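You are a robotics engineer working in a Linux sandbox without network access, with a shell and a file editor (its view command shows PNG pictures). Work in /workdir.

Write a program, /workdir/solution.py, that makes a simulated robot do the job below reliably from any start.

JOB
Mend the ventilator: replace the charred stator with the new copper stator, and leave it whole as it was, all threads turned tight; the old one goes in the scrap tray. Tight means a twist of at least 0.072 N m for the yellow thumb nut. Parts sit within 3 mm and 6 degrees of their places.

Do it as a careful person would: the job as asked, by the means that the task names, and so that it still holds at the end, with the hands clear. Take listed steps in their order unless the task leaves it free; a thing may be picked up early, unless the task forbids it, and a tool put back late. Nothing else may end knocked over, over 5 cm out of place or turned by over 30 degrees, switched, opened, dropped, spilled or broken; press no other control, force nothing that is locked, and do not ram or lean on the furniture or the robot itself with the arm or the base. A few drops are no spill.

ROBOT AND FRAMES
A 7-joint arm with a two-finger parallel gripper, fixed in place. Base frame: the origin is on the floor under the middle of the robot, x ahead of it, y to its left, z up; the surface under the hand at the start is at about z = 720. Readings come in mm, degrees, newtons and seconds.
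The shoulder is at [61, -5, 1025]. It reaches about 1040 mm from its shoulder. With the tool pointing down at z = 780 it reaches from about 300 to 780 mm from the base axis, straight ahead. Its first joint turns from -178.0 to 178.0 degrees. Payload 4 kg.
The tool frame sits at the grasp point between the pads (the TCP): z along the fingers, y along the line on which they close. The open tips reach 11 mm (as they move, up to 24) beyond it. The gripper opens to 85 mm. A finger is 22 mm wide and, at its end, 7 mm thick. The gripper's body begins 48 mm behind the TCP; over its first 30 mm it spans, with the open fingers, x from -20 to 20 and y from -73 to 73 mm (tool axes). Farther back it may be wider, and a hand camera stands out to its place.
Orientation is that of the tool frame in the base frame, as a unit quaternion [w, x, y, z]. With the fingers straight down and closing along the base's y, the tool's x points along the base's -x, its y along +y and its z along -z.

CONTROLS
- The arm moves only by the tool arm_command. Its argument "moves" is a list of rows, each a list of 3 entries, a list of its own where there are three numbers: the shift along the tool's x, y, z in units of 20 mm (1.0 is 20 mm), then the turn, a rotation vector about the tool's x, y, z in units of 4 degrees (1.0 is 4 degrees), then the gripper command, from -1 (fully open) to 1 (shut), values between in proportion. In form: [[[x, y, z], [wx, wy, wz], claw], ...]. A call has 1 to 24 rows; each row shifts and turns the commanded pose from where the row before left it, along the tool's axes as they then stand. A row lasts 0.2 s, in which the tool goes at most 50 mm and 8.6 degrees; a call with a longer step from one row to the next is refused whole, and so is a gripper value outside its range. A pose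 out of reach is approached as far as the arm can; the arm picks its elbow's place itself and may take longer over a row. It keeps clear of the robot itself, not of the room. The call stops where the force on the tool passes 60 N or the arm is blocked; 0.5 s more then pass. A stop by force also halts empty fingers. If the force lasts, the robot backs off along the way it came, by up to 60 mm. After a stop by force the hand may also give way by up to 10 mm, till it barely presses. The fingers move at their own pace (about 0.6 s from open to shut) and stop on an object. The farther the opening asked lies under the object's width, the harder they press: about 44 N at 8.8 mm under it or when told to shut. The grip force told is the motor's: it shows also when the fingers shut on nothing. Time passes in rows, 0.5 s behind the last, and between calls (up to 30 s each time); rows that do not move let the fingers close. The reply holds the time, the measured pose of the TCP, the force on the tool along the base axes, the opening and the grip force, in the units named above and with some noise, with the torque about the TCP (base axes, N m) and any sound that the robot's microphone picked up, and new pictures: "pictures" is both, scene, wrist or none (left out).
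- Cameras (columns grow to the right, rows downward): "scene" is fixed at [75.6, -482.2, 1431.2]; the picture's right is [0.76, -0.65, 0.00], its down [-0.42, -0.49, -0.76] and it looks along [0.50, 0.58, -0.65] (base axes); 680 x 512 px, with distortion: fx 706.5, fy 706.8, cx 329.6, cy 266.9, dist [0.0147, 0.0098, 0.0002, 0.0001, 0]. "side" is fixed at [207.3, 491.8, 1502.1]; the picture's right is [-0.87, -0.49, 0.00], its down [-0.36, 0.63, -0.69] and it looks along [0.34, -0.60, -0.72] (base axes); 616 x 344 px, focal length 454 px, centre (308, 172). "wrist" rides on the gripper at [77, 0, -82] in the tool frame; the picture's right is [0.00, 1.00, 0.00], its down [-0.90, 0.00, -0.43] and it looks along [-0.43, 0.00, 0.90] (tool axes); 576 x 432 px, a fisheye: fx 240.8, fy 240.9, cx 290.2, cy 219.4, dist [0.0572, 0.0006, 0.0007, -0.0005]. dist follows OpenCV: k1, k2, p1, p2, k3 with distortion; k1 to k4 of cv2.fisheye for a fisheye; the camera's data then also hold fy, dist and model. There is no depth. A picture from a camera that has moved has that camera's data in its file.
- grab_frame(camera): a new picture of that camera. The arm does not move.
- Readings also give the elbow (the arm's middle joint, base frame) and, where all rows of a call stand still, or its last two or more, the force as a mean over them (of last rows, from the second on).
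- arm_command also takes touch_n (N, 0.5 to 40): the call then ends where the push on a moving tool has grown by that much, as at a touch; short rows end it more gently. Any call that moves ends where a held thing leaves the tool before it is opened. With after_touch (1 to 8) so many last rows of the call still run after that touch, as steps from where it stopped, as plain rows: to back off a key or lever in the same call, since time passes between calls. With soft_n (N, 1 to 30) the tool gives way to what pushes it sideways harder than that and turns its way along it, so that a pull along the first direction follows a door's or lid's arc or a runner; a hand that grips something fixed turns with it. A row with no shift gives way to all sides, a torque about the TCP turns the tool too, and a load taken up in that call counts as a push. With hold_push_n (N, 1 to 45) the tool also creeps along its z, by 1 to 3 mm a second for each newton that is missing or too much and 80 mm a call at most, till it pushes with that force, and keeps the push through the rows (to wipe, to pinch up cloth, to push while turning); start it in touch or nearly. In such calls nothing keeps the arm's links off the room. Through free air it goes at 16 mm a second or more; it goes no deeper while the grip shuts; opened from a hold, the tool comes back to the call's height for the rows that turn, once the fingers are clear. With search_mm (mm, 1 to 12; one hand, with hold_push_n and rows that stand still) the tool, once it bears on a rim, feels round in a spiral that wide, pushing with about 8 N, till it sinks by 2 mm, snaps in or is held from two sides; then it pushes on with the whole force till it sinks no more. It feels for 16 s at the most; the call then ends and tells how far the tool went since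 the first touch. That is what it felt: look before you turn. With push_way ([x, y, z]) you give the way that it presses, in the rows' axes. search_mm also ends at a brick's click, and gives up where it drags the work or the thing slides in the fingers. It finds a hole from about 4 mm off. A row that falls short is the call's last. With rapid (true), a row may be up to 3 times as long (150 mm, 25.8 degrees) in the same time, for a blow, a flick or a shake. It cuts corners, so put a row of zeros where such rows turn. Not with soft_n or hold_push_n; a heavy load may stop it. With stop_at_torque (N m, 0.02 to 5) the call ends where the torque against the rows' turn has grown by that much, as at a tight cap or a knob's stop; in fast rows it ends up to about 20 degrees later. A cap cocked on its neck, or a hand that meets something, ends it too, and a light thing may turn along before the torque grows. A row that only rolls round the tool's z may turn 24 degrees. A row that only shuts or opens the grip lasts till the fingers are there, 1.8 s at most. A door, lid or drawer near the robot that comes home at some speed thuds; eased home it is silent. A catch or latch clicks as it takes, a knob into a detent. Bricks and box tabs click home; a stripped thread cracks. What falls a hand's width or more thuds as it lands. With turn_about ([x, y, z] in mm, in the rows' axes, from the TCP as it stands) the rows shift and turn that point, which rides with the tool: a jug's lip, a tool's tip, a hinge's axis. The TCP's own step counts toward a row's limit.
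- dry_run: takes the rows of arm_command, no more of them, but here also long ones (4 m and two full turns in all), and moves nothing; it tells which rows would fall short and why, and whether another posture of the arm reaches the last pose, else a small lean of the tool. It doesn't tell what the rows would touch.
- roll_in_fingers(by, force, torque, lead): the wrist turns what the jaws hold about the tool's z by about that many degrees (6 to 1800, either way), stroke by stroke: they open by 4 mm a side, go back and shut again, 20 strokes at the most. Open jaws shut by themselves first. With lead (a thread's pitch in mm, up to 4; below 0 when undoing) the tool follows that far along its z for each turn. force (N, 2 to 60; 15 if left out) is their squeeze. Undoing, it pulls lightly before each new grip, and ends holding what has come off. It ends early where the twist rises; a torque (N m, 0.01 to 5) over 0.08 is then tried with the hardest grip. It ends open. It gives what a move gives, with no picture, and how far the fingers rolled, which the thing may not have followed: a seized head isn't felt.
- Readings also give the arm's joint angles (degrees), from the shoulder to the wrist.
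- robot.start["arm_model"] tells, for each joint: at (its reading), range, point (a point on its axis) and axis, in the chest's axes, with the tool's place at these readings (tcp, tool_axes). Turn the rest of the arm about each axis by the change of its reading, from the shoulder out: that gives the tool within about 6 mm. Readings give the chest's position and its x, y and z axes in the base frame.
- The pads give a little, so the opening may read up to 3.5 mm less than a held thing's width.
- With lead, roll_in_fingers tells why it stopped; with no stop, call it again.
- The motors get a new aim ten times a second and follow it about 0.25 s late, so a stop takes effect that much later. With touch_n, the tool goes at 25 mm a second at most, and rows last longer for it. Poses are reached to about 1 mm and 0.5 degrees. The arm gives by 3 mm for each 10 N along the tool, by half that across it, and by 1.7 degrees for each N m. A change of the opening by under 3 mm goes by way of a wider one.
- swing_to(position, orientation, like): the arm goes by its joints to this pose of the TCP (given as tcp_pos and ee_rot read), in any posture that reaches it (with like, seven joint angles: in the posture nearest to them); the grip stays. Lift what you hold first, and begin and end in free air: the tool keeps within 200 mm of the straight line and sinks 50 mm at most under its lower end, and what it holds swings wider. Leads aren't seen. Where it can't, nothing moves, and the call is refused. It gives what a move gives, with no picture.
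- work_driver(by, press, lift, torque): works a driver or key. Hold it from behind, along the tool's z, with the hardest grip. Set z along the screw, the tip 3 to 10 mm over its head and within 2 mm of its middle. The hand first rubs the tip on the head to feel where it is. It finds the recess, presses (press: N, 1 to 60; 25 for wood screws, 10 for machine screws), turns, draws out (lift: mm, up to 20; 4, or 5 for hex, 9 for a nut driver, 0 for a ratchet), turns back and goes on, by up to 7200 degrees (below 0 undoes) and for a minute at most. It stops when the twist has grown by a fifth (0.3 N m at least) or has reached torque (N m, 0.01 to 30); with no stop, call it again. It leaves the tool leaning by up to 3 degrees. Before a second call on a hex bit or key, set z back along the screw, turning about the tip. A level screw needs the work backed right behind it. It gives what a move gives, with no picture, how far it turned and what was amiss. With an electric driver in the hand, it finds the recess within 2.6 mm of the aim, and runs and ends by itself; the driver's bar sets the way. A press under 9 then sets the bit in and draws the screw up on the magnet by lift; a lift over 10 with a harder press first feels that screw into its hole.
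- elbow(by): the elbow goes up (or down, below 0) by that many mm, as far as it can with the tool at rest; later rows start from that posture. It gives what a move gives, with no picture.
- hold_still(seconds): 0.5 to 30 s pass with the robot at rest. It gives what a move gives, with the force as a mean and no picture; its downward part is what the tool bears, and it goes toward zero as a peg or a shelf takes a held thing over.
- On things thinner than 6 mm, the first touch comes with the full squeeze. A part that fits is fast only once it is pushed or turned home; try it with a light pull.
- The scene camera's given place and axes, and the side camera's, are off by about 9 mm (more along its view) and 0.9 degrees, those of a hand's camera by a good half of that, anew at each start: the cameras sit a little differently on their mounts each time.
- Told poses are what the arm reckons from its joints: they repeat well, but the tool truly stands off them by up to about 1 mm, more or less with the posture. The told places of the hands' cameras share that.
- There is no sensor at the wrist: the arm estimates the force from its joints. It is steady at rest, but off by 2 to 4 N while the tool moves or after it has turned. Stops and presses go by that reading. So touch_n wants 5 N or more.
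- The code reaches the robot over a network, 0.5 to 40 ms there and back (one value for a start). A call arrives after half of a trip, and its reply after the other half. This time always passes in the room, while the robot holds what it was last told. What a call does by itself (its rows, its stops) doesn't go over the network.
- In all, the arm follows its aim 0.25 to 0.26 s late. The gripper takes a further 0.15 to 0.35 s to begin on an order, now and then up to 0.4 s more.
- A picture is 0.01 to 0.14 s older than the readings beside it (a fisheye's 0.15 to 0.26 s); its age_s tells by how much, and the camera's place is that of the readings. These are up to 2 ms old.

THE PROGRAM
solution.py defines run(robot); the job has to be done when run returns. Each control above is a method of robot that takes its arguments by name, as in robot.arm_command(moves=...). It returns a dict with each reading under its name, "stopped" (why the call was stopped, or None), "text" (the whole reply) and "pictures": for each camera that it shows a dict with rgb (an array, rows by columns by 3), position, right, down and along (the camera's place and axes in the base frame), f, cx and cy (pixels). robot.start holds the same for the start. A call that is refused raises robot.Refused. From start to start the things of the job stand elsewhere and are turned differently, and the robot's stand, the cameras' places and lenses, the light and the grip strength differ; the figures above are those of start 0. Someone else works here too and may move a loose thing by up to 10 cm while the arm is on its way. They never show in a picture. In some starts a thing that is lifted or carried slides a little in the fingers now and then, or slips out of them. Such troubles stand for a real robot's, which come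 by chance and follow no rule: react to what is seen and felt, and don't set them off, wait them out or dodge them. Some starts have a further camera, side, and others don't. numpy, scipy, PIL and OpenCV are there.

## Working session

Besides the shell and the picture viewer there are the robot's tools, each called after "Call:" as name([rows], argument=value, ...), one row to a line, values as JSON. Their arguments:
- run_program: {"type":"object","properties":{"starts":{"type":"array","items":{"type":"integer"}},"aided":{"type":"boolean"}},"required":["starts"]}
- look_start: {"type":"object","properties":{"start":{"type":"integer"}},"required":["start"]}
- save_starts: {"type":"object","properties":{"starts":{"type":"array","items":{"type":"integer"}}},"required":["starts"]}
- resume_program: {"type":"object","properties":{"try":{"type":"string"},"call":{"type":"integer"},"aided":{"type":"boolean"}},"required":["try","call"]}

Start 0 reads:
time_s: 0.0
tcp_pos: [442.4, -125.0, 1074.1]
ee_rot: [0.0, 0.0, 1.0, 0.0]
force: [0.0, 0.0, 0.0]
wrist_torque: [0.0, 0.0, 0.0]
grip_width: 85.0
grasp_force: 0.1
joint angles: [12.7, 14.2, 40.6, 87.9, -9.3, 81.4, -151.6]
elbow: [165.8, 16.8, 1432.0]
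chest position: [-0.1, -0.1, 1024.9]
chest axes: [[1.0, -0.0004, 0.0], [0.0004, 1.0, 0.0], [0.0, 0.0, 1.0]]
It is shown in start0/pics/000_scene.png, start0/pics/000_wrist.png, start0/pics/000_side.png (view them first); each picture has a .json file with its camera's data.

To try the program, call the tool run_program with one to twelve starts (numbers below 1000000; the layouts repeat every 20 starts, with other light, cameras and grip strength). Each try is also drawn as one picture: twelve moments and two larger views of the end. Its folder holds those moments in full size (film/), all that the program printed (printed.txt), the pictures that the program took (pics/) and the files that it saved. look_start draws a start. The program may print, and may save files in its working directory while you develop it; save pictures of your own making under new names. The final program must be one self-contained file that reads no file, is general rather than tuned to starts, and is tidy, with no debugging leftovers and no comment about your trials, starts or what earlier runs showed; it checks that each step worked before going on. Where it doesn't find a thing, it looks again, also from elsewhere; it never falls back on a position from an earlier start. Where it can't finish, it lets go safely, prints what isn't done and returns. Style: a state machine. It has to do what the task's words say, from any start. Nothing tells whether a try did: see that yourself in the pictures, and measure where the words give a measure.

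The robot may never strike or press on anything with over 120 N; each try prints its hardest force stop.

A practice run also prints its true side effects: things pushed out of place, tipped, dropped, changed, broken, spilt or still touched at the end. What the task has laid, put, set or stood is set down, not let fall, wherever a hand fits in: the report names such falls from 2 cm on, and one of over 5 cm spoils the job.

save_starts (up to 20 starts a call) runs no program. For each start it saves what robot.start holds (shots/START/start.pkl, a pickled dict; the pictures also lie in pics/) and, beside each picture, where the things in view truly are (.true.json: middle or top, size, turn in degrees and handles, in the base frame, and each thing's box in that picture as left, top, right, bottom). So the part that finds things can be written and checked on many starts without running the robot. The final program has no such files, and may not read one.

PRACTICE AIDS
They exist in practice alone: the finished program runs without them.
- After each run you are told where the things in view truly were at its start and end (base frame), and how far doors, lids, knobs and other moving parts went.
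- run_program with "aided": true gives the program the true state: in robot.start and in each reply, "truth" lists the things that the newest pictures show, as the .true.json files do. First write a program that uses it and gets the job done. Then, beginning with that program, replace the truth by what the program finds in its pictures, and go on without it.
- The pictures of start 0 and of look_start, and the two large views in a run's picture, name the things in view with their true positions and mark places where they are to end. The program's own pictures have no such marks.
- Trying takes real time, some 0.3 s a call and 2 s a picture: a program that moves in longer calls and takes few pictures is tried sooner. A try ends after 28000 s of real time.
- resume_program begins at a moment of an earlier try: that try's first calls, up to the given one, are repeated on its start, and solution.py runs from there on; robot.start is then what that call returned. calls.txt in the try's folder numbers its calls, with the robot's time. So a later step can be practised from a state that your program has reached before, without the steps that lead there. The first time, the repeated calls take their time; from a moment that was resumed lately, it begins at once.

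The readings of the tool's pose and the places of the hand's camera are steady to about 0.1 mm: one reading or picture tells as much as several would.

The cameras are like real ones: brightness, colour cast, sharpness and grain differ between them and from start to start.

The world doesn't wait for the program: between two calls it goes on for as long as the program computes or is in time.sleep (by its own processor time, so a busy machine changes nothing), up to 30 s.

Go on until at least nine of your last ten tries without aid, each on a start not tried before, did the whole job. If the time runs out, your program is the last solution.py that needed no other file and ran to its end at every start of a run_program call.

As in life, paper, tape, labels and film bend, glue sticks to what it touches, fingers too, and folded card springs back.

```bash
cd /workdir; ls -laR . | head -50; for f in start0/pics/*.json; do echo $f; cat $f; echo; done; nproc; free -g; python3 -c "import cv2, numpy, scipy; print(cv2.__version__, numpy.__version__, scipy.__version__)"; python3 --version
```

```text
.:
total 16
drwxr-xr-x  4 agent agent 4096 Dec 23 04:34 .
drwxr-xr-x 22 root  root  4096 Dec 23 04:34 ..
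drwxr-xr-x  2 agent agent 4096 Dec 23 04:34 pics
drwxr-xr-x  3 agent agent 4096 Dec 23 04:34 start0

./pics:
total 8
drwxr-xr-x 2 agent agent 4096 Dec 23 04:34 .
drwxr-xr-x 4 agent agent 4096 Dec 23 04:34 ..

./start0:
total 12
drwxr-xr-x 3 agent agent 4096 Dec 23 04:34 .
drwxr-xr-x 4 agent agent 4096 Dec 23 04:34 ..
drwxr-xr-x 2 agent agent 4096 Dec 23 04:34 pics

./start0/pics:
total 1128
drwxr-xr-x 2 agent agent   4096 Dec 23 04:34 .
drwxr-xr-x 3 agent agent   4096 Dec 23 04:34 ..
-rw-r--r-- 1 agent agent    272 Jan  1  1970 000_scene.json
-rw-r--r-- 1 agent agent 483050 Jan  1  1970 000_scene.png
-rw-r--r-- 1 agent agent    195 Jan  1  1970 000_side.json
-rw-r--r-- 1 agent agent 324607 Jan  1  1970 000_side.png
-rw-r--r-- 1 agent agent    268 Jan  1  1970 000_wrist.json
-rw-r--r-- 1 agent agent 322704 Jan  1  1970 000_wrist.png
start0/pics/000_scene.json
{"position": [75.6, -482.2, 1431.2], "right": [0.7597, -0.6503, 0.0], "down": [-0.4197, -0.4903, -0.7638], "along": [0.4967, 0.5803, -0.6454], "f": 706.5, "cx": 329.6, "cy": 266.9, "fy": 706.8, "dist": [0.0147, 0.0098, 0.0002, 0.0001, 0], "model": "radial", "age_s": 0.04}
start0/pics/000_side.json
{"position": [207.3, 491.8, 1502.1], "right": [-0.869, -0.4948, 0.0], "down": [-0.3564, 0.626, -0.6936], "along": [0.3432, -0.6027, -0.7204], "f": 453.7, "cx": 308.0, "cy": 172.0, "age_s": 0.044}
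start0/pics/000_wrist.json
{"position": [365.4, -124.7, 1156.2], "right": [0.0003, 1.0, 0.0008], "down": [0.903, -0.0005, 0.4296], "along": [0.4296, 0.0006, -0.903], "f": 240.8, "cx": 290.2, "cy": 219.4, "fy": 240.9, "dist": [0.0572, 0.0006, 0.0007, -0.0005], "model": "fisheye", "age_s": 0.191}
2
               total        used        free      shared  buff/cache   available
Mem:               3           0           3           0           0           3
Swap:              0           0           0
4.12.0 2.3.5 1.16.1
Python 3.13.15
```

View /workdir/start0/pics/000_scene.png

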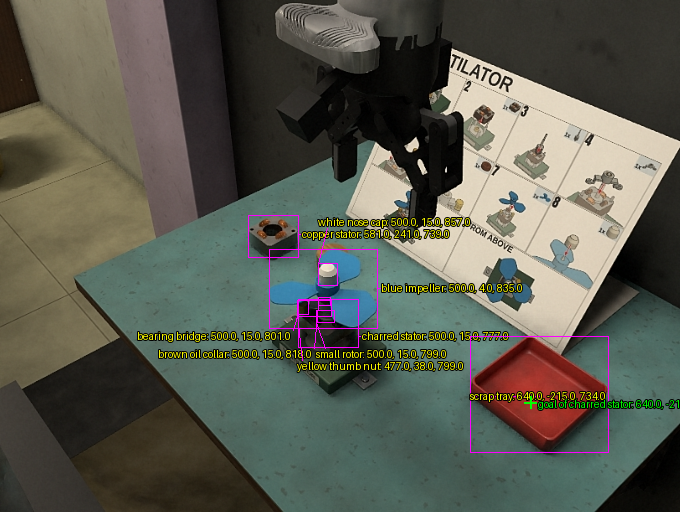

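View /workdir/start0/pics/000_wrist.png

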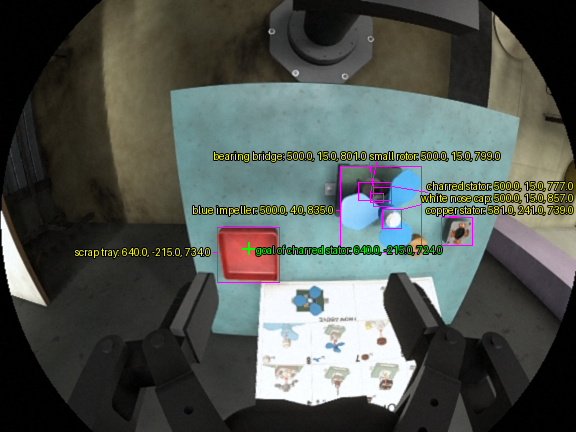

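View /workdir/start0/pics/000_side.png

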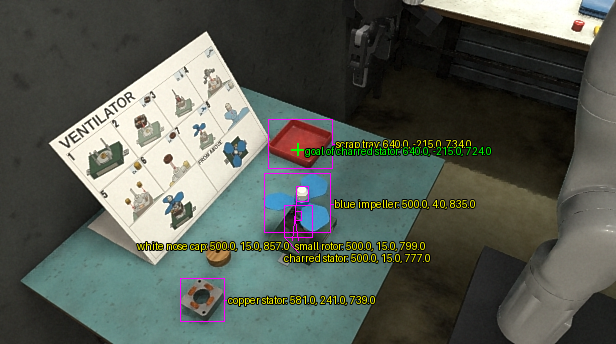

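Call:
save_starts(starts=[0,1,2,3,4,5,6,7,8,9,10,11,12,13,14,15,16,17,18,19])

```text
shots/0: start.pkl, pics/000_scene.true.json, pics/000_wrist.true.json, pics/000_side.true.json
shots/1: start.pkl, pics/000_scene.true.json, pics/000_wrist.true.json, pics/000_side.true.json
shots/2: start.pkl, pics/000_scene.true.json, pics/000_wrist.true.json, pics/000_side.true.json
shots/3: start.pkl, pics/000_scene.true.json, pics/000_wrist.true.json, pics/000_side.true.json
shots/4: start.pkl, pics/000_scene.true.json, pics/000_wrist.true.json, pics/000_side.true.json
shots/5: start.pkl, pics/000_scene.true.json, pics/000_wrist.true.json, pics/000_side.true.json
shots/6: start.pkl, pics/000_scene.true.json, pics/000_wrist.true.json, pics/000_side.true.json
shots/7: start.pkl, pics/000_scene.true.json, pics/000_wrist.true.json, pics/000_side.true.json
shots/8: start.pkl, pics/000_scene.true.json, pics/000_wrist.true.json, pics/000_side.true.json
shots/9: start.pkl, pics/000_scene.true.json, pics/000_wrist.true.json, pics/000_side.true.json
shots/10: start.pkl, pics/000_scene.true.json, pics/000_wrist.true.json, pics/000_side.true.json
shots/11: start.pkl, pics/000_scene.true.json, pics/000_wrist.true.json, pics/000_side.true.json
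shots/12: start.pkl, pics/000_scene.true.json, pics/000_wrist.true.json, pics/000_side.true.json
shots/13: start.pkl, pics/000_scene.true.json, pics/000_wrist.true.json, pics/000_side.true.json
shots/14: start.pkl, pics/000_scene.true.json, pics/000_wrist.true.json, pics/000_side.true.json
shots/15: start.pkl, pics/000_scene.true.json, pics/000_wrist.true.json, pics/000_side.true.json
shots/16: start.pkl, pics/000_scene.true.json, pics/000_wrist.true.json, pics/000_side.true.json
shots/17: start.pkl, pics/000_scene.true.json, pics/000_wrist.true.json, pics/000_side.true.json
shots/18: start.pkl, pics/000_scene.true.json, pics/000_wrist.true.json, pics/000_side.true.json
shots/19: start.pkl, pics/000_scene.true.json, pics/000_wrist.true.json, pics/000_side.true.json
```

```bash
cd /workdir; ls shots/0 shots/0/pics; for f in shots/0/pics/*.true.json; do echo $f; cat $f; echo; done; python3 -c "
import pickle
d=pickle.load(open('shots/0/start.pkl','rb'))
for k,v in d.items():
    if k=='pictures':
        for c,p in v.items():
            print(c,{a:(b if a!='rgb' else b.shape) for a,b in p.items()})
    else: print(k,':',v)
"
```

```text
shots/0:
pics
start.pkl

shots/0/pics:
000_scene.json
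000_scene.png
000_scene.true.json
000_side.json
000_side.png
000_side.true.json
000_wrist.json
000_wrist.png
000_wrist.true.json
shots/0/pics/000_scene.true.json
{"time_s": 0.0, "things": [{"name": "copper stator", "centre": [581.0, 241.0, 739.0], "size": [58.0, 58.0, 38.0], "yaw": -89.0, "tilt": 0, "foot_top_z": [720.0, 758.0], "box": [248, 215, 298, 257]}, {"name": "small rotor", "centre": [500.0, 15.0, 799.0], "size": [30.0, 30.0, 105.0], "yaw": -90.0, "tilt": 0, "foot_top_z": [747.0, 852.0], "box": [316, 310, 334, 322]}, {"name": "bearing bridge", "centre": [500.0, 15.0, 801.0], "size": [59.0, 59.0, 26.0], "yaw": -90.0, "tilt": 0, "foot_top_z": [788.0, 814.0], "box": [297, 300, 331, 316]}, {"name": "brown oil collar", "centre": [500.0, 15.0, 818.0], "size": [24.0, 24.0, 8.0], "yaw": -90.0, "tilt": 0, "foot_top_z": [814.0, 822.0], "box": [318, 297, 330, 305]}, {"name": "blue impeller", "centre": [500.0, 4.0, 835.0], "size": [123.0, 138.0, 22.0], "yaw": -90.0, "tilt": 0, "foot_top_z": [824.0, 846.0], "box": [269, 249, 377, 328]}, {"name": "yellow thumb nut", "centre": [477.0, 38.0, 799.0], "size": [14.0, 14.0, 15.0], "yaw": -90.0, "tilt": 0, "foot_top_z": [792.0, 807.0], "box": [297, 300, 308, 314]}, {"name": "white nose cap", "centre": [500.0, 15.0, 857.0], "size": [23.0, 23.0, 21.0], "yaw": -90.0, "tilt": 0, "foot_top_z": [846.0, 867.0], "box": [318, 263, 337, 285]}, {"name": "charred stator", "centre": [500.0, 15.0, 777.0], "size": [58.0, 58.0, 38.0], "yaw": -90.0, "tilt": 0, "foot_top_z": [758.0, 796.0], "box": [298, 299, 358, 347]}, {"name": "scrap", "top": [640.0, -215.0, 724.0], "size": [114.0, 114.0], "yaw": -90.0}, {"name": "scrap tray", "centre": [640.0, -215.0, 734.0], "size": [120.0, 120.0, 28.0], "yaw": -90.0, "tilt": 0, "foot_top_z": [720.0, 748.0], "box":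 [470, 336, 608, 452]}]}
shots/0/pics/000_side.true.json
{"time_s": 0.0, "things": [{"name": "copper stator", "centre": [581.0, 241.0, 739.0], "size": [58.0, 58.0, 38.0], "yaw": -89.0, "tilt": 0, "foot_top_z": [720.0, 758.0], "box": [180, 278, 224, 321]}, {"name": "small rotor", "centre": [500.0, 15.0, 799.0], "size": [30.0, 30.0, 105.0], "yaw": -90.0, "tilt": 0, "foot_top_z": [747.0, 852.0], "box": [295, 211, 301, 220]}, {"name": "bearing bridge", "centre": [500.0, 15.0, 801.0], "size": [59.0, 59.0, 26.0], "yaw": -90.0, "tilt": 0, "foot_top_z": [788.0, 814.0]}, {"name": "brown oil collar", "centre": [500.0, 15.0, 818.0], "size": [24.0, 24.0, 8.0], "yaw": -90.0, "tilt": 0, "foot_top_z": [814.0, 822.0]}, {"name": "blue impeller", "centre": [500.0, 4.0, 835.0], "size": [123.0, 138.0, 22.0], "yaw": -90.0, "tilt": 0, "foot_top_z": [824.0, 846.0], "box": [264, 173, 330, 232]}, {"name": "yellow thumb nut", "centre": [477.0, 38.0, 799.0], "size": [14.0, 14.0, 15.0], "yaw": -90.0, "tilt": 0, "foot_top_z": [792.0, 807.0]}, {"name": "white nose cap", "centre": [500.0, 15.0, 857.0], "size": [23.0, 23.0, 21.0], "yaw": -90.0, "tilt": 0, "foot_top_z": [846.0, 867.0], "box": [296, 186, 308, 201]}, {"name": "charred stator", "centre": [500.0, 15.0, 777.0], "size": [58.0, 58.0, 38.0], "yaw": -90.0, "tilt": 0, "foot_top_z": [758.0, 796.0], "box": [284, 205, 312, 237]}, {"name": "scrap", "top": [640.0, -215.0, 724.0], "size": [114.0, 114.0], "yaw": -90.0}, {"name": "scrap tray", "centre": [640.0, -215.0, 734.0], "size": [120.0, 120.0, 28.0], "yaw": -90.0, "tilt": 0, "foot_top_z": [720.0, 748.0], "box": [268, 119, 332, 168]}]}
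shots/0/pics/000_wrist.true.json
{"time_s": 0.0, "things": [{"name": "copper stator", "centre": [581.0, 241.0, 739.0], "size": [58.0, 58.0, 38.0], "yaw": -89.0, "tilt": 0, "foot_top_z": [720.0, 758.0], "box": [441, 217, 472, 245]}, {"name": "small rotor", "centre": [500.0, 15.0, 799.0], "size": [30.0, 30.0, 105.0], "yaw": -90.0, "tilt": 0, "foot_top_z": [747.0, 852.0], "box": [370, 193, 383, 202]}, {"name": "bearing bridge", "centre": [500.0, 15.0, 801.0], "size": [59.0, 59.0, 26.0], "yaw": -90.0, "tilt": 0, "foot_top_z": [788.0, 814.0], "box": [373, 187, 391, 206]}, {"name": "brown oil collar", "centre": [500.0, 15.0, 818.0], "size": [24.0, 24.0, 8.0], "yaw": -90.0, "tilt": 0, "foot_top_z": [814.0, 822.0]}, {"name": "blue impeller", "centre": [500.0, 4.0, 835.0], "size": [123.0, 138.0, 22.0], "yaw": -90.0, "tilt": 0, "foot_top_z": [824.0, 846.0], "box": [340, 166, 421, 252]}, {"name": "yellow thumb nut", "centre": [477.0, 38.0, 799.0], "size": [14.0, 14.0, 15.0], "yaw": -90.0, "tilt": 0, "foot_top_z": [792.0, 807.0]}, {"name": "white nose cap", "centre": [500.0, 15.0, 857.0], "size": [23.0, 23.0, 21.0], "yaw": -90.0, "tilt": 0, "foot_top_z": [846.0, 867.0], "box": [382, 209, 401, 228]}, {"name": "charred stator", "centre": [500.0, 15.0, 777.0], "size": [58.0, 58.0, 38.0], "yaw": -90.0, "tilt": 0, "foot_top_z": [758.0, 796.0], "box": [358, 182, 391, 200]}, {"name": "scrap", "top": [640.0, -215.0, 724.0], "size": [114.0, 114.0], "yaw": -90.0}, {"name": "scrap tray", "centre": [640.0, -215.0, 734.0], "size": [120.0, 120.0, 28.0], "yaw": -90.0, "tilt": 0, "foot_top_z": [720.0, 748.0], "box": [217, 227, 279, 282]}]}
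stopped : None
text : time_s: 0.0
tcp_pos: [442.4, -125.0, 1074.1]
ee_rot: [0.0, 0.0, 1.0, 0.0]
force: [0.0, 0.0, 0.0]
wrist_torque: [0.0, 0.0, 0.0]
grip_width: 85.0
grasp_force: 0.1
joint angles: [12.7, 14.2, 40.6, 87.9, -9.3, 81.4, -151.6]
elbow: [165.8, 16.8, 1432.0]
chest position: [-0.1, -0.1, 1024.9]
chest axes: [[1.0, -0.0004, 0.0], [0.0004, 1.0, 0.0], [0.0, 0.0, 1.0]]
time_s : 0.0
tcp_pos : [442.4, -125.0, 1074.1]
ee_rot : [0.0, 0.0, 1.0, 0.0]
force : [0.0, 0.0, 0.0]
wrist_torque : [0.0, 0.0, 0.0]
grip_width : 85.0
grasp_force : 0.1
joint angles : [12.7, 14.2, 40.6, 87.9, -9.3, 81.4, -151.6]
elbow : [165.8, 16.8, 1432.0]
chest position : [-0.1, -0.1, 1024.9]
chest axes : [[1.0, -0.0004, 0.0], [0.0004, 1.0, 0.0], [0.0, 0.0, 1.0]]
scene {'position': array([  75.6, -482.2, 1431.2]), 'right': array([ 0.7597, -0.6503,  0.    ]), 'down': array([-0.4197, -0.4903, -0.7638]), 'along': array([ 0.4967,  0.5803, -0.6454]), 'f': 706.5, 'cx': 329.6, 'cy': 266.9, 'fy': 706.8, 'dist': array([0.0147, 0.0098, 0.0002, 0.0001, 0.    ]), 'model': 'radial', 'age_s': 0.04, 'rgb': (512, 680, 3)}
wrist {'position': array([ 365.4, -124.7, 1156.2]), 'right': array([3.e-04, 1.e+00, 8.e-04]), 'down': array([ 9.030e-01, -5.000e-04,  4.296e-01]), 'along': array([ 4.296e-01,  6.000e-04, -9.030e-01]), 'f': 240.8, 'cx': 290.2, 'cy': 219.4, 'fy': 240.9, 'dist': array([ 0.0572,  0.0006,  0.0007, -0.0005]), 'model': 'fisheye', 'age_s': 0.191, 'rgb': (432, 576, 3)}
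side {'position': array([ 207.3,  491.8, 1502.1]), 'right': array([-0.869 , -0.4948,  0.    ]), 'down': array([-0.3564,  0.626 , -0.6936]), 'along': array([ 0.3432, -0.6027, -0.7204]), 'f': 453.7, 'cx': 308.0, 'cy': 172.0, 'age_s': 0.044, 'rgb': (344, 616, 3)}
arm_model : {'at': [12.72, 14.17, 40.56, 87.85, -9.26, 81.42, -151.62], 'range': [[-175.0, 175.0], [-126.0, 126.0], [-175.0, 175.0], [2.0, 145.0], [-175.0, 175.0], [-117.0, 117.0], [-175.0, 175.0]], 'point': [[60.0, 0.0, -128.4], [61.2, -5.2, 0.0], [112.8, -0.1, 204.0], [165.9, 16.8, 406.9], [350.1, -75.5, 374.8], [442.3, -125.1, 359.0], [442.4, -124.9, 191.5]], 'axis': [[0.0, 0.0, 1.0], [-0.2202, 0.9754, 0.0], [-0.2387, -0.0539, -0.9696], [0.4477, 0.8799, -0.1592], [-0.8701, 0.4697, 0.1494], [0.4751, 0.88, 0.0], [0.0003, -0.0002, 1.0]], 'slides': [False, False, False, False, False, False, False], 'tcp': [442.3, -124.9, 49.5], 'tool_axes': [[-1.0, -0.0002, 0.0003], [-0.0002, 1.0, 0.0002], [-0.0003, 0.0002, -1.0]]}
```

```bash
cd /workdir; python3 -c "
import pickle,json,glob
import numpy as np, cv2
for s in range(20):
    d=pickle.load(open(f'shots/{s}/start.pkl','rb'))
    T={}
    for f in glob.glob(f'shots/{s}/pics/*.true.json'):
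        for t in json.load(open(f))['things']:
            T[(t['name'],tuple(t.get('centre',t.get('top'))))]=t
    print('---',s,d['tcp_pos'],d['ee_rot'],d['joint angles'],d['chest position'],list(d['pictures']), d['pictures']['scene']['position'], d['pictures']['wrist']['f'])
    for t in T.values():
        print('   ',t['name'],t.get('centre',t.get('top')),t['size'],t['yaw'],t.get('foot_top_z'))
"
```

```text
--- 0 [442.4, -125.0, 1074.1] [0.0, 0.0, 1.0, 0.0] [12.7, 14.2, 40.6, 87.9, -9.3, 81.4, -151.6] [-0.1, -0.1, 1024.9] ['scene', 'wrist', 'side'] [  75.6 -482.2 1431.2] 240.8
    copper stator [581.0, 241.0, 739.0] [58.0, 58.0, 38.0] -89.0 [720.0, 758.0]
    small rotor [500.0, 15.0, 799.0] [30.0, 30.0, 105.0] -90.0 [747.0, 852.0]
    bearing bridge [500.0, 15.0, 801.0] [59.0, 59.0, 26.0] -90.0 [788.0, 814.0]
    brown oil collar [500.0, 15.0, 818.0] [24.0, 24.0, 8.0] -90.0 [814.0, 822.0]
    blue impeller [500.0, 4.0, 835.0] [123.0, 138.0, 22.0] -90.0 [824.0, 846.0]
    yellow thumb nut [477.0, 38.0, 799.0] [14.0, 14.0, 15.0] -90.0 [792.0, 807.0]
    white nose cap [500.0, 15.0, 857.0] [23.0, 23.0, 21.0] -90.0 [846.0, 867.0]
    charred stator [500.0, 15.0, 777.0] [58.0, 58.0, 38.0] -90.0 [758.0, 796.0]
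    scrap [640.0, -215.0, 724.0] [114.0, 114.0] -90.0 None
    scrap tray [640.0, -215.0, 734.0] [120.0, 120.0, 28.0] -90.0 [720.0, 748.0]
--- 1 [459.5, 2.4, 1043.2] [0.0, 0.001, 1.0, 0.0] [-47.9, 46.2, -97.3, 90.3, 45.9, 95.0, 132.6] [-0.0, 0.0, 1024.8] ['scene', 'wrist', 'side'] [ 246.   699.4 1468. ] 240.8
    copper stator [534.0, 306.0, 739.0] [58.0, 58.0, 38.0] -83.0 [720.0, 758.0]
    small rotor [450.0, 65.0, 799.0] [30.0, 30.0, 105.0] -90.0 [747.0, 852.0]
    bearing bridge [450.0, 65.0, 801.0] [59.0, 59.0, 26.0] -90.0 [788.0, 814.0]
    brown oil collar [450.0, 65.0, 818.0] [24.0, 24.0, 8.0] -90.0 [814.0, 822.0]
    blue impeller [450.0, 54.0, 835.0] [123.0, 138.0, 22.0] -90.0 [824.0, 846.0]
    yellow thumb nut [427.0, 88.0, 799.0] [14.0, 14.0, 15.0] -90.0 [792.0, 807.0]
    white nose cap [450.0, 65.0, 857.0] [23.0, 23.0, 21.0] -90.0 [846.0, 867.0]
    charred stator [450.0, 65.0, 777.0] [58.0, 58.0, 38.0] -90.0 [758.0, 796.0]
    scrap [582.0, 93.0, 724.0] [114.0, 114.0] 93.0 None
    scrap tray [582.0, 93.0, 734.0] [120.0, 120.0, 28.0] 93.0 [720.0, 748.0]
    rotor rest [570.0, 195.0, 731.0] [48.0, 48.0, 22.0] -90.0 [720.0, 742.0]
    ventilator leaflet [764.0, 65.0, 853.0] [420.0, 193.0, 265.0] -90.0 [720.0, 985.0]
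--- 2 [334.8, -309.0, 1064.1] [0.0, 0.001, 1.0, 0.0] [-48.2, 14.3, 0.5, 86.5, -0.1, 79.1, -131.4] [0.1, 0.1, 1024.7] ['scene', 'wrist', 'side'] [ 238.1  807.5 1070.5] 240.8
    copper stator [669.0, 268.0, 739.0] [58.0, 58.0, 38.0] 4.0 [720.0, 758.0]
    small rotor [500.0, 15.0, 799.0] [30.0, 30.0, 105.0] -90.0 [747.0, 852.0]
    bearing bridge [500.0, 15.0, 801.0] [59.0, 59.0, 26.0] -90.0 [788.0, 814.0]
    brown oil collar [500.0, 15.0, 818.0] [24.0, 24.0, 8.0] -90.0 [814.0, 822.0]
    blue impeller [500.0, 4.0, 835.0] [123.0, 138.0, 22.0] -90.0 [824.0, 846.0]
    yellow thumb nut [523.0, -8.0, 799.0] [14.0, 14.0, 15.0] -90.0 [792.0, 807.0]
    yellow thumb nut [477.0, 38.0, 799.0] [14.0, 14.0, 15.0] -90.0 [792.0, 807.0]
    white nose cap [500.0, 15.0, 857.0] [23.0, 23.0, 21.0] -90.0 [846.0, 867.0]
    charred stator [500.0, 15.0, 777.0] [58.0, 58.0, 38.0] -90.0 [758.0, 796.0]
    scrap [640.0, -215.0, 724.0] [114.0, 114.0] -90.0 None
--- 3 [466.1, 144.1, 1032.5] [0.0, 0.0, 1.0, -0.002] [-12.4, 24.4, -47.6, 86.5, 18.4, 77.2, 143.3] [0.1, -0.0, 1024.7] ['scene', 'wrist', 'side'] [  35.6 -541.3 1121.2] 240.8
    copper stator [568.0, 369.0, 739.0] [58.0, 58.0, 38.0] 47.0 [720.0, 758.0]
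    small rotor [500.0, 115.0, 799.0] [30.0, 30.0, 105.0] -90.0 [747.0, 852.0]
    bearing bridge [500.0, 115.0, 801.0] [59.0, 59.0, 26.0] -90.0 [788.0, 814.0]
    brown oil collar [500.0, 115.0, 818.0] [24.0, 24.0, 8.0] -90.0 [814.0, 822.0]
    blue impeller [500.0, 104.0, 835.0] [123.0, 138.0, 22.0] -90.0 [824.0, 846.0]
    yellow thumb nut [523.0, 92.0, 799.0] [14.0, 14.0, 15.0] -90.0 [792.0, 807.0]
    yellow thumb nut [477.0, 138.0, 799.0] [14.0, 14.0, 15.0] -90.0 [792.0, 807.0]
    white nose cap [500.0, 115.0, 857.0] [23.0, 23.0, 21.0] -90.0 [846.0, 867.0]
    charred stator [500.0, 115.0, 777.0] [58.0, 58.0, 38.0] -90.0 [758.0, 796.0]
    scrap [640.0, -115.0, 724.0] [114.0, 114.0] -90.0 None
    rotor rest [620.0, 245.0, 731.0] [48.0, 48.0, 22.0] -90.0 [720.0, 742.0]
    ventilator leaflet [814.0, 115.0, 853.0] [420.0, 193.0, 265.0] -90.0 [720.0, 985.0]
    scrap tray [640.0, -115.0, 734.0] [120.0, 120.0, 28.0] -90.0 [720.0, 748.0]
--- 4 [350.1, 275.7, 1051.5] [0.0, 0.0, 1.0, 0.0] [37.6, 13.3, -7.4, 90.4, 1.7, 76.4, 134.9] [0.1, 0.1, 1024.8] ['scene', 'wrist', 'side'] [ 256.9  729.1 1331.6] 240.8
    copper stator [559.0, 292.0, 739.0] [58.0, 58.0, 38.0] 173.0 [720.0, 758.0]
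    small rotor [450.0, 65.0, 799.0] [30.0, 30.0, 105.0] -90.0 [747.0, 852.0]
    bearing bridge [450.0, 65.0, 801.0] [59.0, 59.0, 26.0] -90.0 [788.0, 814.0]
    brown oil collar [450.0, 65.0, 818.0] [24.0, 24.0, 8.0] -90.0 [814.0, 822.0]
    blue impeller [450.0, 54.0, 835.0] [123.0, 138.0, 22.0] -90.0 [824.0, 846.0]
    yellow thumb nut [473.0, 42.0, 799.0] [14.0, 14.0, 15.0] -90.0 [792.0, 807.0]
    yellow thumb nut [427.0, 88.0, 799.0] [14.0, 14.0, 15.0] -90.0 [792.0, 807.0]
    white nose cap [450.0, 65.0, 857.0] [23.0, 23.0, 21.0] -90.0 [846.0, 867.0]
    charred stator [450.0, 65.0, 777.0] [58.0, 58.0, 38.0] -90.0 [758.0, 796.0]
    scrap [590.0, -165.0, 724.0] [114.0, 114.0] -90.0 None
    rotor rest [570.0, 195.0, 731.0] [48.0, 48.0, 22.0] -90.0 [720.0, 742.0]
--- 5 [458.9, 290.6, 1042.1] [0.0, 0.0, 1.0, 0.0] [29.0, 26.5, -11.4, 73.3, 5.1, 80.7, 139.9] [0.1, -0.1, 1024.9] ['scene', 'wrist', 'side'] [ 187.   515.4 1590.7] 240.8
    copper stator [720.0, 286.0, 739.0] [58.0, 58.0, 38.0] -131.0 [720.0, 758.0]
    small rotor [500.0, 15.0, 799.0] [30.0, 30.0, 105.0] -90.0 [747.0, 852.0]
    bearing bridge [500.0, 15.0, 801.0] [59.0, 59.0, 26.0] -90.0 [788.0, 814.0]
    blue impeller [500.0, 4.0, 835.0] [123.0, 138.0, 22.0] -90.0 [824.0, 846.0]
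    white nose cap [500.0, 15.0, 857.0] [23.0, 23.0, 21.0] -90.0 [846.0, 867.0]
    charred stator [500.0, 15.0, 777.0] [58.0, 58.0, 38.0] -90.0 [758.0, 796.0]
    scrap [640.0, -215.0, 724.0] [114.0, 114.0] -90.0 None
    rotor rest [620.0, 145.0, 731.0] [48.0, 48.0, 22.0] -90.0 [720.0, 742.0]
--- 6 [458.5, 35.7, 1106.8] [0.001, 0.001, 1.0, 0.001] [-31.9, 18.2, -52.0, 80.7, 14.3, 87.8, 160.7] [-0.0, -0.1, 1024.7] ['scene', 'wrist', 'side'] [-150.7 -697.4 1805.2] 240.8
    copper stator [714.0, 184.0, 739.0] [58.0, 58.0, 38.0] -114.0 [720.0, 758.0]
    small rotor [450.0, -85.0, 799.0] [30.0, 30.0, 105.0] -90.0 [747.0, 852.0]
    bearing bridge [450.0, -85.0, 801.0] [59.0, 59.0, 26.0] -90.0 [788.0, 814.0]
    blue impeller [450.0, -96.0, 835.0] [123.0, 138.0, 22.0] -90.0 [824.0, 846.0]
    yellow thumb nut [427.0, -62.0, 799.0] [14.0, 14.0, 15.0] -90.0 [792.0, 807.0]
    white nose cap [450.0, -85.0, 857.0] [23.0, 23.0, 21.0] -90.0 [846.0, 867.0]
    charred stator [450.0, -85.0, 777.0] [58.0, 58.0, 38.0] -90.0 [758.0, 796.0]
    scrap [590.0, -315.0, 724.0] [114.0, 114.0] -90.0 None
    rotor rest [570.0, 45.0, 731.0] [48.0, 48.0, 22.0] -90.0 [720.0, 742.0]
    ventilator leaflet [764.0, -85.0, 853.0] [420.0, 193.0, 265.0] -90.0 [720.0, 985.0]
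--- 7 [353.4, 294.4, 1080.8] [0.0, 0.0, 1.0, 0.001] [43.1, 14.4, -2.4, 83.3, 0.6, 82.3, 134.5] [0.0, -0.0, 1024.8] ['scene', 'wrist', 'side'] [ 199.4  817.3 1073.2] 240.8
    copper stator [610.0, 260.0, 739.0] [58.0, 58.0, 38.0] -132.0 [720.0, 758.0]
    small rotor [450.0, 15.0, 799.0] [30.0, 30.0, 105.0] -90.0 [747.0, 852.0]
    bearing bridge [450.0, 15.0, 801.0] [59.0, 59.0, 26.0] -90.0 [788.0, 814.0]
    brown oil collar [450.0, 15.0, 818.0] [24.0, 24.0, 8.0] -90.0 [814.0, 822.0]
    blue impeller [450.0, 4.0, 835.0] [123.0, 138.0, 22.0] -90.0 [824.0, 846.0]
    yellow thumb nut [473.0, -8.0, 799.0] [14.0, 14.0, 15.0] -90.0 [792.0, 807.0]
    yellow thumb nut [427.0, 38.0, 799.0] [14.0, 14.0, 15.0] -90.0 [792.0, 807.0]
    white nose cap [450.0, 15.0, 857.0] [23.0, 23.0, 21.0] -90.0 [846.0, 867.0]
    charred stator [450.0, 15.0, 777.0] [58.0, 58.0, 38.0] -90.0 [758.0, 796.0]
    scrap [590.0, -215.0, 724.0] [114.0, 114.0] -90.0 None
    rotor rest [570.0, 145.0, 731.0] [48.0, 48.0, 22.0] -90.0 [720.0, 742.0]
--- 8 [463.8, -283.0, 1047.4] [0.0, -0.001, 1.0, -0.001] [-21.5, 26.1, 22.3, 73.7, -9.6, 81.9, -136.8] [0.1, -0.2, 1024.7] ['scene', 'wrist', 'side'] [ 226.9  759.7 1359.3] 240.8
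    copper stator [586.0, 323.0, 739.0] [58.0, 58.0, 38.0] 121.0 [720.0, 758.0]
    small rotor [450.0, 65.0, 799.0] [30.0, 30.0, 105.0] -90.0 [747.0, 852.0]
    bearing bridge [450.0, 65.0, 801.0] [59.0, 59.0, 26.0] -90.0 [788.0, 814.0]
    brown oil collar [450.0, 65.0, 818.0] [24.0, 24.0, 8.0] -90.0 [814.0, 822.0]
    blue impeller [450.0, 54.0, 835.0] [123.0, 138.0, 22.0] -90.0 [824.0, 846.0]
    yellow thumb nut [473.0, 42.0, 799.0] [14.0, 14.0, 15.0] -90.0 [792.0, 807.0]
    yellow thumb nut [427.0, 88.0, 799.0] [14.0, 14.0, 15.0] -90.0 [792.0, 807.0]
    white nose cap [450.0, 65.0, 857.0] [23.0, 23.0, 21.0] -90.0 [846.0, 867.0]
    charred stator [450.0, 65.0, 777.0] [58.0, 58.0, 38.0] -90.0 [758.0, 796.0]
    scrap [590.0, -165.0, 724.0] [114.0, 114.0] -90.0 None
    scrap tray [590.0, -165.0, 734.0] [120.0, 120.0, 28.0] -90.0 [720.0, 748.0]
--- 9 [430.0, 163.4, 1031.7] [0.0, 0.001, 1.0, 0.0] [-10.3, 20.2, -47.0, 91.5, 15.2, 74.9, 141.0] [0.0, -0.0, 1024.7] ['scene', 'wrist', 'side'] [-232.8  666.6 1498.4] 240.8
    copper stator [490.0, 120.0, 739.0] [58.0, 58.0, 38.0] 109.0 [720.0, 758.0]
    small rotor [450.0, -35.0, 799.0] [30.0, 30.0, 105.0] -90.0 [747.0, 852.0]
    bearing bridge [450.0, -35.0, 801.0] [59.0, 59.0, 26.0] -90.0 [788.0, 814.0]
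    blue impeller [450.0, -46.0, 835.0] [123.0, 138.0, 22.0] -90.0 [824.0, 846.0]
    yellow thumb nut [427.0, -12.0, 799.0] [14.0, 14.0, 15.0] -90.0 [792.0, 807.0]
    white nose cap [450.0, -35.0, 857.0] [23.0, 23.0, 21.0] -90.0 [846.0, 867.0]
    charred stator [450.0, -35.0, 777.0] [58.0, 58.0, 38.0] -90.0 [758.0, 796.0]
    scrap [590.0, -265.0, 724.0] [114.0, 114.0] -90.0 None
    rotor rest [570.0, 95.0, 731.0] [48.0, 48.0, 22.0] -90.0 [720.0, 742.0]
    ventilator leaflet [764.0, -35.0, 853.0] [420.0, 193.0, 265.0] -90.0 [720.0, 985.0]
--- 10 [310.5, 325.6, 1028.2] [0.0, 0.0, 1.0, 0.0] [48.2, 15.4, -5.2, 91.8, 1.5, 72.8, 126.3] [0.0, 0.1, 1024.9] ['scene', 'wrist', 'side'] [ 349.8  761.6 1325.2] 240.8
    copper stator [542.0, 319.0, 739.0] [58.0, 58.0, 38.0] 148.0 [720.0, 758.0]
    small rotor [550.0, 115.0, 799.0] [30.0, 30.0, 105.0] -90.0 [747.0, 852.0]
    bearing bridge [550.0, 115.0, 801.0] [59.0, 59.0, 26.0] -90.0 [788.0, 814.0]
    brown oil collar [550.0, 115.0, 818.0] [24.0, 24.0, 8.0] -90.0 [814.0, 822.0]
    blue impeller [550.0, 104.0, 835.0] [123.0, 138.0, 22.0] -90.0 [824.0, 846.0]
    yellow thumb nut [573.0, 92.0, 799.0] [14.0, 14.0, 15.0] -90.0 [792.0, 807.0]
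    yellow thumb nut [527.0, 138.0, 799.0] [14.0, 14.0, 15.0] -90.0 [792.0, 807.0]
    white nose cap [550.0, 115.0, 857.0] [23.0, 23.0, 21.0] -90.0 [846.0, 867.0]
    charred stator [550.0, 115.0, 777.0] [58.0, 58.0, 38.0] -90.0 [758.0, 796.0]
    scrap [690.0, -115.0, 724.0] [114.0, 114.0] -90.0 None
--- 11 [336.0, 168.6, 1125.8] [0.0, 0.0, 1.0, 0.0] [21.9, 1.6, -9.6, 90.3, 0.3, 88.2, 148.5] [-0.0, 0.2, 1024.7] ['scene', 'wrist', 'side'] [  86.4 -620.5 1387.9] 240.8
    copper stator [557.0, 272.0, 739.0] [58.0, 58.0, 38.0] 91.0 [720.0, 758.0]
    small rotor [450.0, -35.0, 799.0] [30.0, 30.0, 105.0] -90.0 [747.0, 852.0]
    bearing bridge [450.0, -35.0, 801.0] [59.0, 59.0, 26.0] -90.0 [788.0, 814.0]
    brown oil collar [450.0, -35.0, 818.0] [24.0, 24.0, 8.0] -90.0 [814.0, 822.0]
    blue impeller [450.0, -46.0, 835.0] [123.0, 138.0, 22.0] -90.0 [824.0, 846.0]
    yellow thumb nut [427.0, -12.0, 799.0] [14.0, 14.0, 15.0] -90.0 [792.0, 807.0]
    white nose cap [450.0, -35.0, 857.0] [23.0, 23.0, 21.0] -90.0 [846.0, 867.0]
    charred stator [450.0, -35.0, 777.0] [58.0, 58.0, 38.0] -90.0 [758.0, 796.0]
    scrap [590.0, -265.0, 724.0] [114.0, 114.0] -90.0 None
--- 12 [485.2, -244.9, 1027.4] [0.0, 0.001, 1.0, 0.0] [-9.8, 27.6, 33.2, 77.4, -14.9, 79.4, -137.4] [0.1, -0.2, 1024.7] ['scene', 'wrist', 'side'] [  79.6 -740.9 1155.4] 240.8
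    copper stator [615.0, 188.0, 739.0] [58.0, 58.0, 38.0] -12.0 [720.0, 758.0]
    small rotor [550.0, -85.0, 799.0] [30.0, 30.0, 105.0] -90.0 [747.0, 852.0]
    bearing bridge [550.0, -85.0, 801.0] [59.0, 59.0, 26.0] -90.0 [788.0, 814.0]
    brown oil collar [550.0, -85.0, 818.0] [24.0, 24.0, 8.0] -90.0 [814.0, 822.0]
    blue impeller [550.0, -96.0, 835.0] [123.0, 138.0, 22.0] -90.0 [824.0, 846.0]
    yellow thumb nut [573.0, -108.0, 799.0] [14.0, 14.0, 15.0] -90.0 [792.0, 807.0]
    yellow thumb nut [527.0, -62.0, 799.0] [14.0, 14.0, 15.0] -90.0 [792.0, 807.0]
    white nose cap [550.0, -85.0, 857.0] [23.0, 23.0, 21.0] -90.0 [846.0, 867.0]
    charred stator [550.0, -85.0, 777.0] [58.0, 58.0, 38.0] -90.0 [758.0, 796.0]
    scrap [690.0, -315.0, 724.0] [114.0, 114.0] -90.0 None
    scrap tray [690.0, -315.0, 734.0] [120.0, 120.0, 28.0] -90.0 [720.0, 748.0]
--- 13 [426.2, 173.9, 1033.5] [0.0, 0.0, 1.0, 0.0] [-8.4, 20.1, -46.6, 91.1, 15.0, 75.2, 139.7] [-0.1, 0.2, 1024.9] ['scene', 'wrist', 'side'] [  39.5 -415.1 1886.1] 240.8
    copper stator [608.0, -81.0, 739.0] [58.0, 58.0, 38.0] -122.0 [720.0, 758.0]
    small rotor [600.0, 65.0, 799.0] [30.0, 30.0, 105.0] -90.0 [747.0, 852.0]
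    bearing bridge [600.0, 65.0, 801.0] [59.0, 59.0, 26.0] -90.0 [788.0, 814.0]
    blue impeller [600.0, 54.0, 835.0] [123.0, 138.0, 22.0] -90.0 [824.0, 846.0]
    white nose cap [600.0, 65.0, 857.0] [23.0, 23.0, 21.0] -90.0 [846.0, 867.0]
    charred stator [600.0, 65.0, 777.0] [58.0, 58.0, 38.0] -90.0 [758.0, 796.0]
    scrap [740.0, -165.0, 724.0] [114.0, 114.0] -90.0 None
    rotor rest [720.0, 195.0, 731.0] [48.0, 48.0, 22.0] -90.0 [720.0, 742.0]
--- 14 [324.3, 326.0, 1047.7] [0.0, 0.0, 1.0, 0.0] [50.7, 15.7, -0.1, 87.7, 0.0, 76.6, 129.1] [-0.0, 0.1, 1024.7] ['scene', 'wrist', 'side'] [ 153.7 -384.6 1610. ] 240.8
    copper stator [377.0, 140.0, 739.0] [58.0, 58.0, 38.0] -147.0 [720.0, 758.0]
    small rotor [450.0, 15.0, 799.0] [30.0, 30.0, 105.0] -90.0 [747.0, 852.0]
    bearing bridge [450.0, 15.0, 801.0] [59.0, 59.0, 26.0] -90.0 [788.0, 814.0]
    blue impeller [450.0, 4.0, 835.0] [123.0, 138.0, 22.0] -90.0 [824.0, 846.0]
    white nose cap [450.0, 15.0, 857.0] [23.0, 23.0, 21.0] -90.0 [846.0, 867.0]
    charred stator [450.0, 15.0, 777.0] [58.0, 58.0, 38.0] -90.0 [758.0, 796.0]
    scrap [590.0, -215.0, 724.0] [114.0, 114.0] -90.0 None
    rotor rest [570.0, 145.0, 731.0] [48.0, 48.0, 22.0] -90.0 [720.0, 742.0]
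--- 15 [347.0, 143.9, 1128.0] [0.001, 0.0, 1.0, 0.0] [14.1, 1.3, -12.6, 90.2, 0.3, 88.5, 153.3] [-0.1, -0.0, 1024.8] ['scene', 'wrist', 'side'] [ 232.9  622.4 1229.2] 240.8
    copper stator [403.0, 122.0, 739.0] [58.0, 58.0, 38.0] -92.0 [720.0, 758.0]
    small rotor [450.0, -85.0, 799.0] [30.0, 30.0, 105.0] -90.0 [747.0, 852.0]
    bearing bridge [450.0, -85.0, 801.0] [59.0, 59.0, 26.0] -90.0 [788.0, 814.0]
    brown oil collar [450.0, -85.0, 818.0] [24.0, 24.0, 8.0] -90.0 [814.0, 822.0]
    blue impeller [450.0, -96.0, 835.0] [123.0, 138.0, 22.0] -90.0 [824.0, 846.0]
    yellow thumb nut [473.0, -108.0, 799.0] [14.0, 14.0, 15.0] -90.0 [792.0, 807.0]
    yellow thumb nut [427.0, -62.0, 799.0] [14.0, 14.0, 15.0] -90.0 [792.0, 807.0]
    white nose cap [450.0, -85.0, 857.0] [23.0, 23.0, 21.0] -90.0 [846.0, 867.0]
    charred stator [450.0, -85.0, 777.0] [58.0, 58.0, 38.0] -90.0 [758.0, 796.0]
    scrap [590.0, -315.0, 724.0] [114.0, 114.0] -90.0 None
--- 16 [444.5, -155.6, 1121.7] [0.0, 0.001, 1.0, 0.0] [-0.7, 14.4, 29.4, 77.3, -7.0, 90.1, -150.7] [-0.2, 0.1, 1024.8] ['scene', 'wrist', 'side'] [  49.9 -502.2 1345.5] 240.8
    copper stator [448.0, 347.0, 739.0] [58.0, 58.0, 38.0] 175.0 [720.0, 758.0]
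    small rotor [500.0, 115.0, 799.0] [30.0, 30.0, 105.0] -90.0 [747.0, 852.0]
    bearing bridge [500.0, 115.0, 801.0] [59.0, 59.0, 26.0] -90.0 [788.0, 814.0]
    brown oil collar [500.0, 115.0, 818.0] [24.0, 24.0, 8.0] -90.0 [814.0, 822.0]
    blue impeller [500.0, 104.0, 835.0] [123.0, 138.0, 22.0] -90.0 [824.0, 846.0]
    yellow thumb nut [477.0, 138.0, 799.0] [14.0, 14.0, 15.0] -90.0 [792.0, 807.0]
    white nose cap [500.0, 115.0, 857.0] [23.0, 23.0, 21.0] -90.0 [846.0, 867.0]
    charred stator [500.0, 115.0, 777.0] [58.0, 58.0, 38.0] -90.0 [758.0, 796.0]
    scrap [640.0, -115.0, 724.0] [114.0, 114.0] -90.0 None
    scrap tray [640.0, -115.0, 734.0] [120.0, 120.0, 28.0] -90.0 [720.0, 748.0]
--- 17 [342.2, 306.8, 1053.2] [0.0, 0.0, 1.0, 0.0] [48.1, 15.1, 1.2, 87.4, -0.4, 77.5, 133.2] [-0.0, 0.0, 1024.8] ['scene', 'wrist', 'side'] [   2.5 -799.1 1506.4] 240.8
    copper stator [575.0, 312.0, 739.0] [58.0, 58.0, 38.0] -119.0 [720.0, 758.0]
    small rotor [550.0, 65.0, 799.0] [30.0, 30.0, 105.0] -90.0 [747.0, 852.0]
    bearing bridge [550.0, 65.0, 801.0] [59.0, 59.0, 26.0] -90.0 [788.0, 814.0]
    brown oil collar [550.0, 65.0, 818.0] [24.0, 24.0, 8.0] -90.0 [814.0, 822.0]
    blue impeller [550.0, 54.0, 835.0] [123.0, 138.0, 22.0] -90.0 [824.0, 846.0]
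    yellow thumb nut [527.0, 88.0, 799.0] [14.0, 14.0, 15.0] -90.0 [792.0, 807.0]
    white nose cap [550.0, 65.0, 857.0] [23.0, 23.0, 21.0] -90.0 [846.0, 867.0]
    charred stator [550.0, 65.0, 777.0] [58.0, 58.0, 38.0] -90.0 [758.0, 796.0]
    scrap [690.0, -165.0, 724.0] [114.0, 114.0] -90.0 None
--- 18 [427.3, -169.5, 1098.5] [0.0, 0.001, 1.0, 0.0] [2.6, 13.6, 36.3, 83.4, -8.0, 85.7, -146.5] [0.0, -0.1, 1024.8] ['scene', 'wrist', 'side'] [ 210.8  443.3 1549.1] 240.8
    copper stator [459.0, 144.0, 739.0] [58.0, 58.0, 38.0] -110.0 [720.0, 758.0]
    small rotor [500.0, -35.0, 799.0] [30.0, 30.0, 105.0] -90.0 [747.0, 852.0]
    bearing bridge [500.0, -35.0, 801.0] [59.0, 59.0, 26.0] -90.0 [788.0, 814.0]
    blue impeller [500.0, -46.0, 835.0] [123.0, 138.0, 22.0] -90.0 [824.0, 846.0]
    yellow thumb nut [477.0, -12.0, 799.0] [14.0, 14.0, 15.0] -90.0 [792.0, 807.0]
    white nose cap [500.0, -35.0, 857.0] [23.0, 23.0, 21.0] -90.0 [846.0, 867.0]
    charred stator [500.0, -35.0, 777.0] [58.0, 58.0, 38.0] -90.0 [758.0, 796.0]
    scrap [640.0, -265.0, 724.0] [114.0, 114.0] -90.0 None
    scrap tray [640.0, -265.0, 734.0] [120.0, 120.0, 28.0] -90.0 [720.0, 748.0]
--- 19 [416.3, -195.3, 1104.8] [0.0, 0.0, 1.0, 0.0] [-8.5, 13.0, 26.9, 81.9, -5.9, 86.5, -144.9] [-0.2, 0.0, 1024.8] ['scene', 'wrist', 'side'] [-128.5 -563.2 1115.3] 240.8
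    copper stator [536.0, 306.0, 739.0] [58.0, 58.0, 38.0] -103.0 [720.0, 758.0]
    small rotor [450.0, 15.0, 799.0] [30.0, 30.0, 105.0] -90.0 [747.0, 852.0]
    bearing bridge [450.0, 15.0, 801.0] [59.0, 59.0, 26.0] -90.0 [788.0, 814.0]
    brown oil collar [450.0, 15.0, 818.0] [24.0, 24.0, 8.0] -90.0 [814.0, 822.0]
    blue impeller [450.0, 4.0, 835.0] [123.0, 138.0, 22.0] -90.0 [824.0, 846.0]
    yellow thumb nut [473.0, -8.0, 799.0] [14.0, 14.0, 15.0] -90.0 [792.0, 807.0]
    yellow thumb nut [427.0, 38.0, 799.0] [14.0, 14.0, 15.0] -90.0 [792.0, 807.0]
    white nose cap [450.0, 15.0, 857.0] [23.0, 23.0, 21.0] -90.0 [846.0, 867.0]
    charred stator [450.0, 15.0, 777.0] [58.0, 58.0, 38.0] -90.0 [758.0, 796.0]
    scrap [590.0, -215.0, 724.0] [114.0, 114.0] -90.0 None
    scrap tray [590.0, -215.0, 734.0] [120.0, 120.0, 28.0] -90.0 [720.0, 748.0]
```

```bash
cd /workdir; mkdir -p v; python3 -c "
import pickle,json,glob
import numpy as np, cv2
for k in range(0,20,4):
  rows=[]
  for s in range(k,k+4):
    d=pickle.load(open(f'shots/{s}/start.pkl','rb'))
    a=d['pictures']['scene']['rgb']; b=d['pictures']['wrist']['rgb']
    a=cv2.resize(a,(int(a.shape[1]*432/a.shape[0]),432),interpolation=cv2.INTER_AREA)
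    b=cv2.resize(b,(int(b.shape[1]*432/b.shape[0]),432),interpolation=cv2.INTER_AREA)
    r=np.zeros((432,1400,3),np.uint8); h=np.hstack([a,b])[:,:1400]; r[:,:h.shape[1]]=h
    cv2.putText(r,str(s),(10,30),0,1,(255,255,0),2)
    rows.append(r)
  cv2.imwrite(f'v/ov{k}.png',np.vstack(rows)[:,:1200,::-1])
d=pickle.load(open(f'shots/0/start.pkl','rb'))
cv2.imwrite('v/a.png',cv2.resize(d['pictures']['scene']['rgb'][40:420,230:680,::-1],None,fx=3,fy=3,interpolation=cv2.INTER_CUBIC))
"
```

```text
(no output)
```

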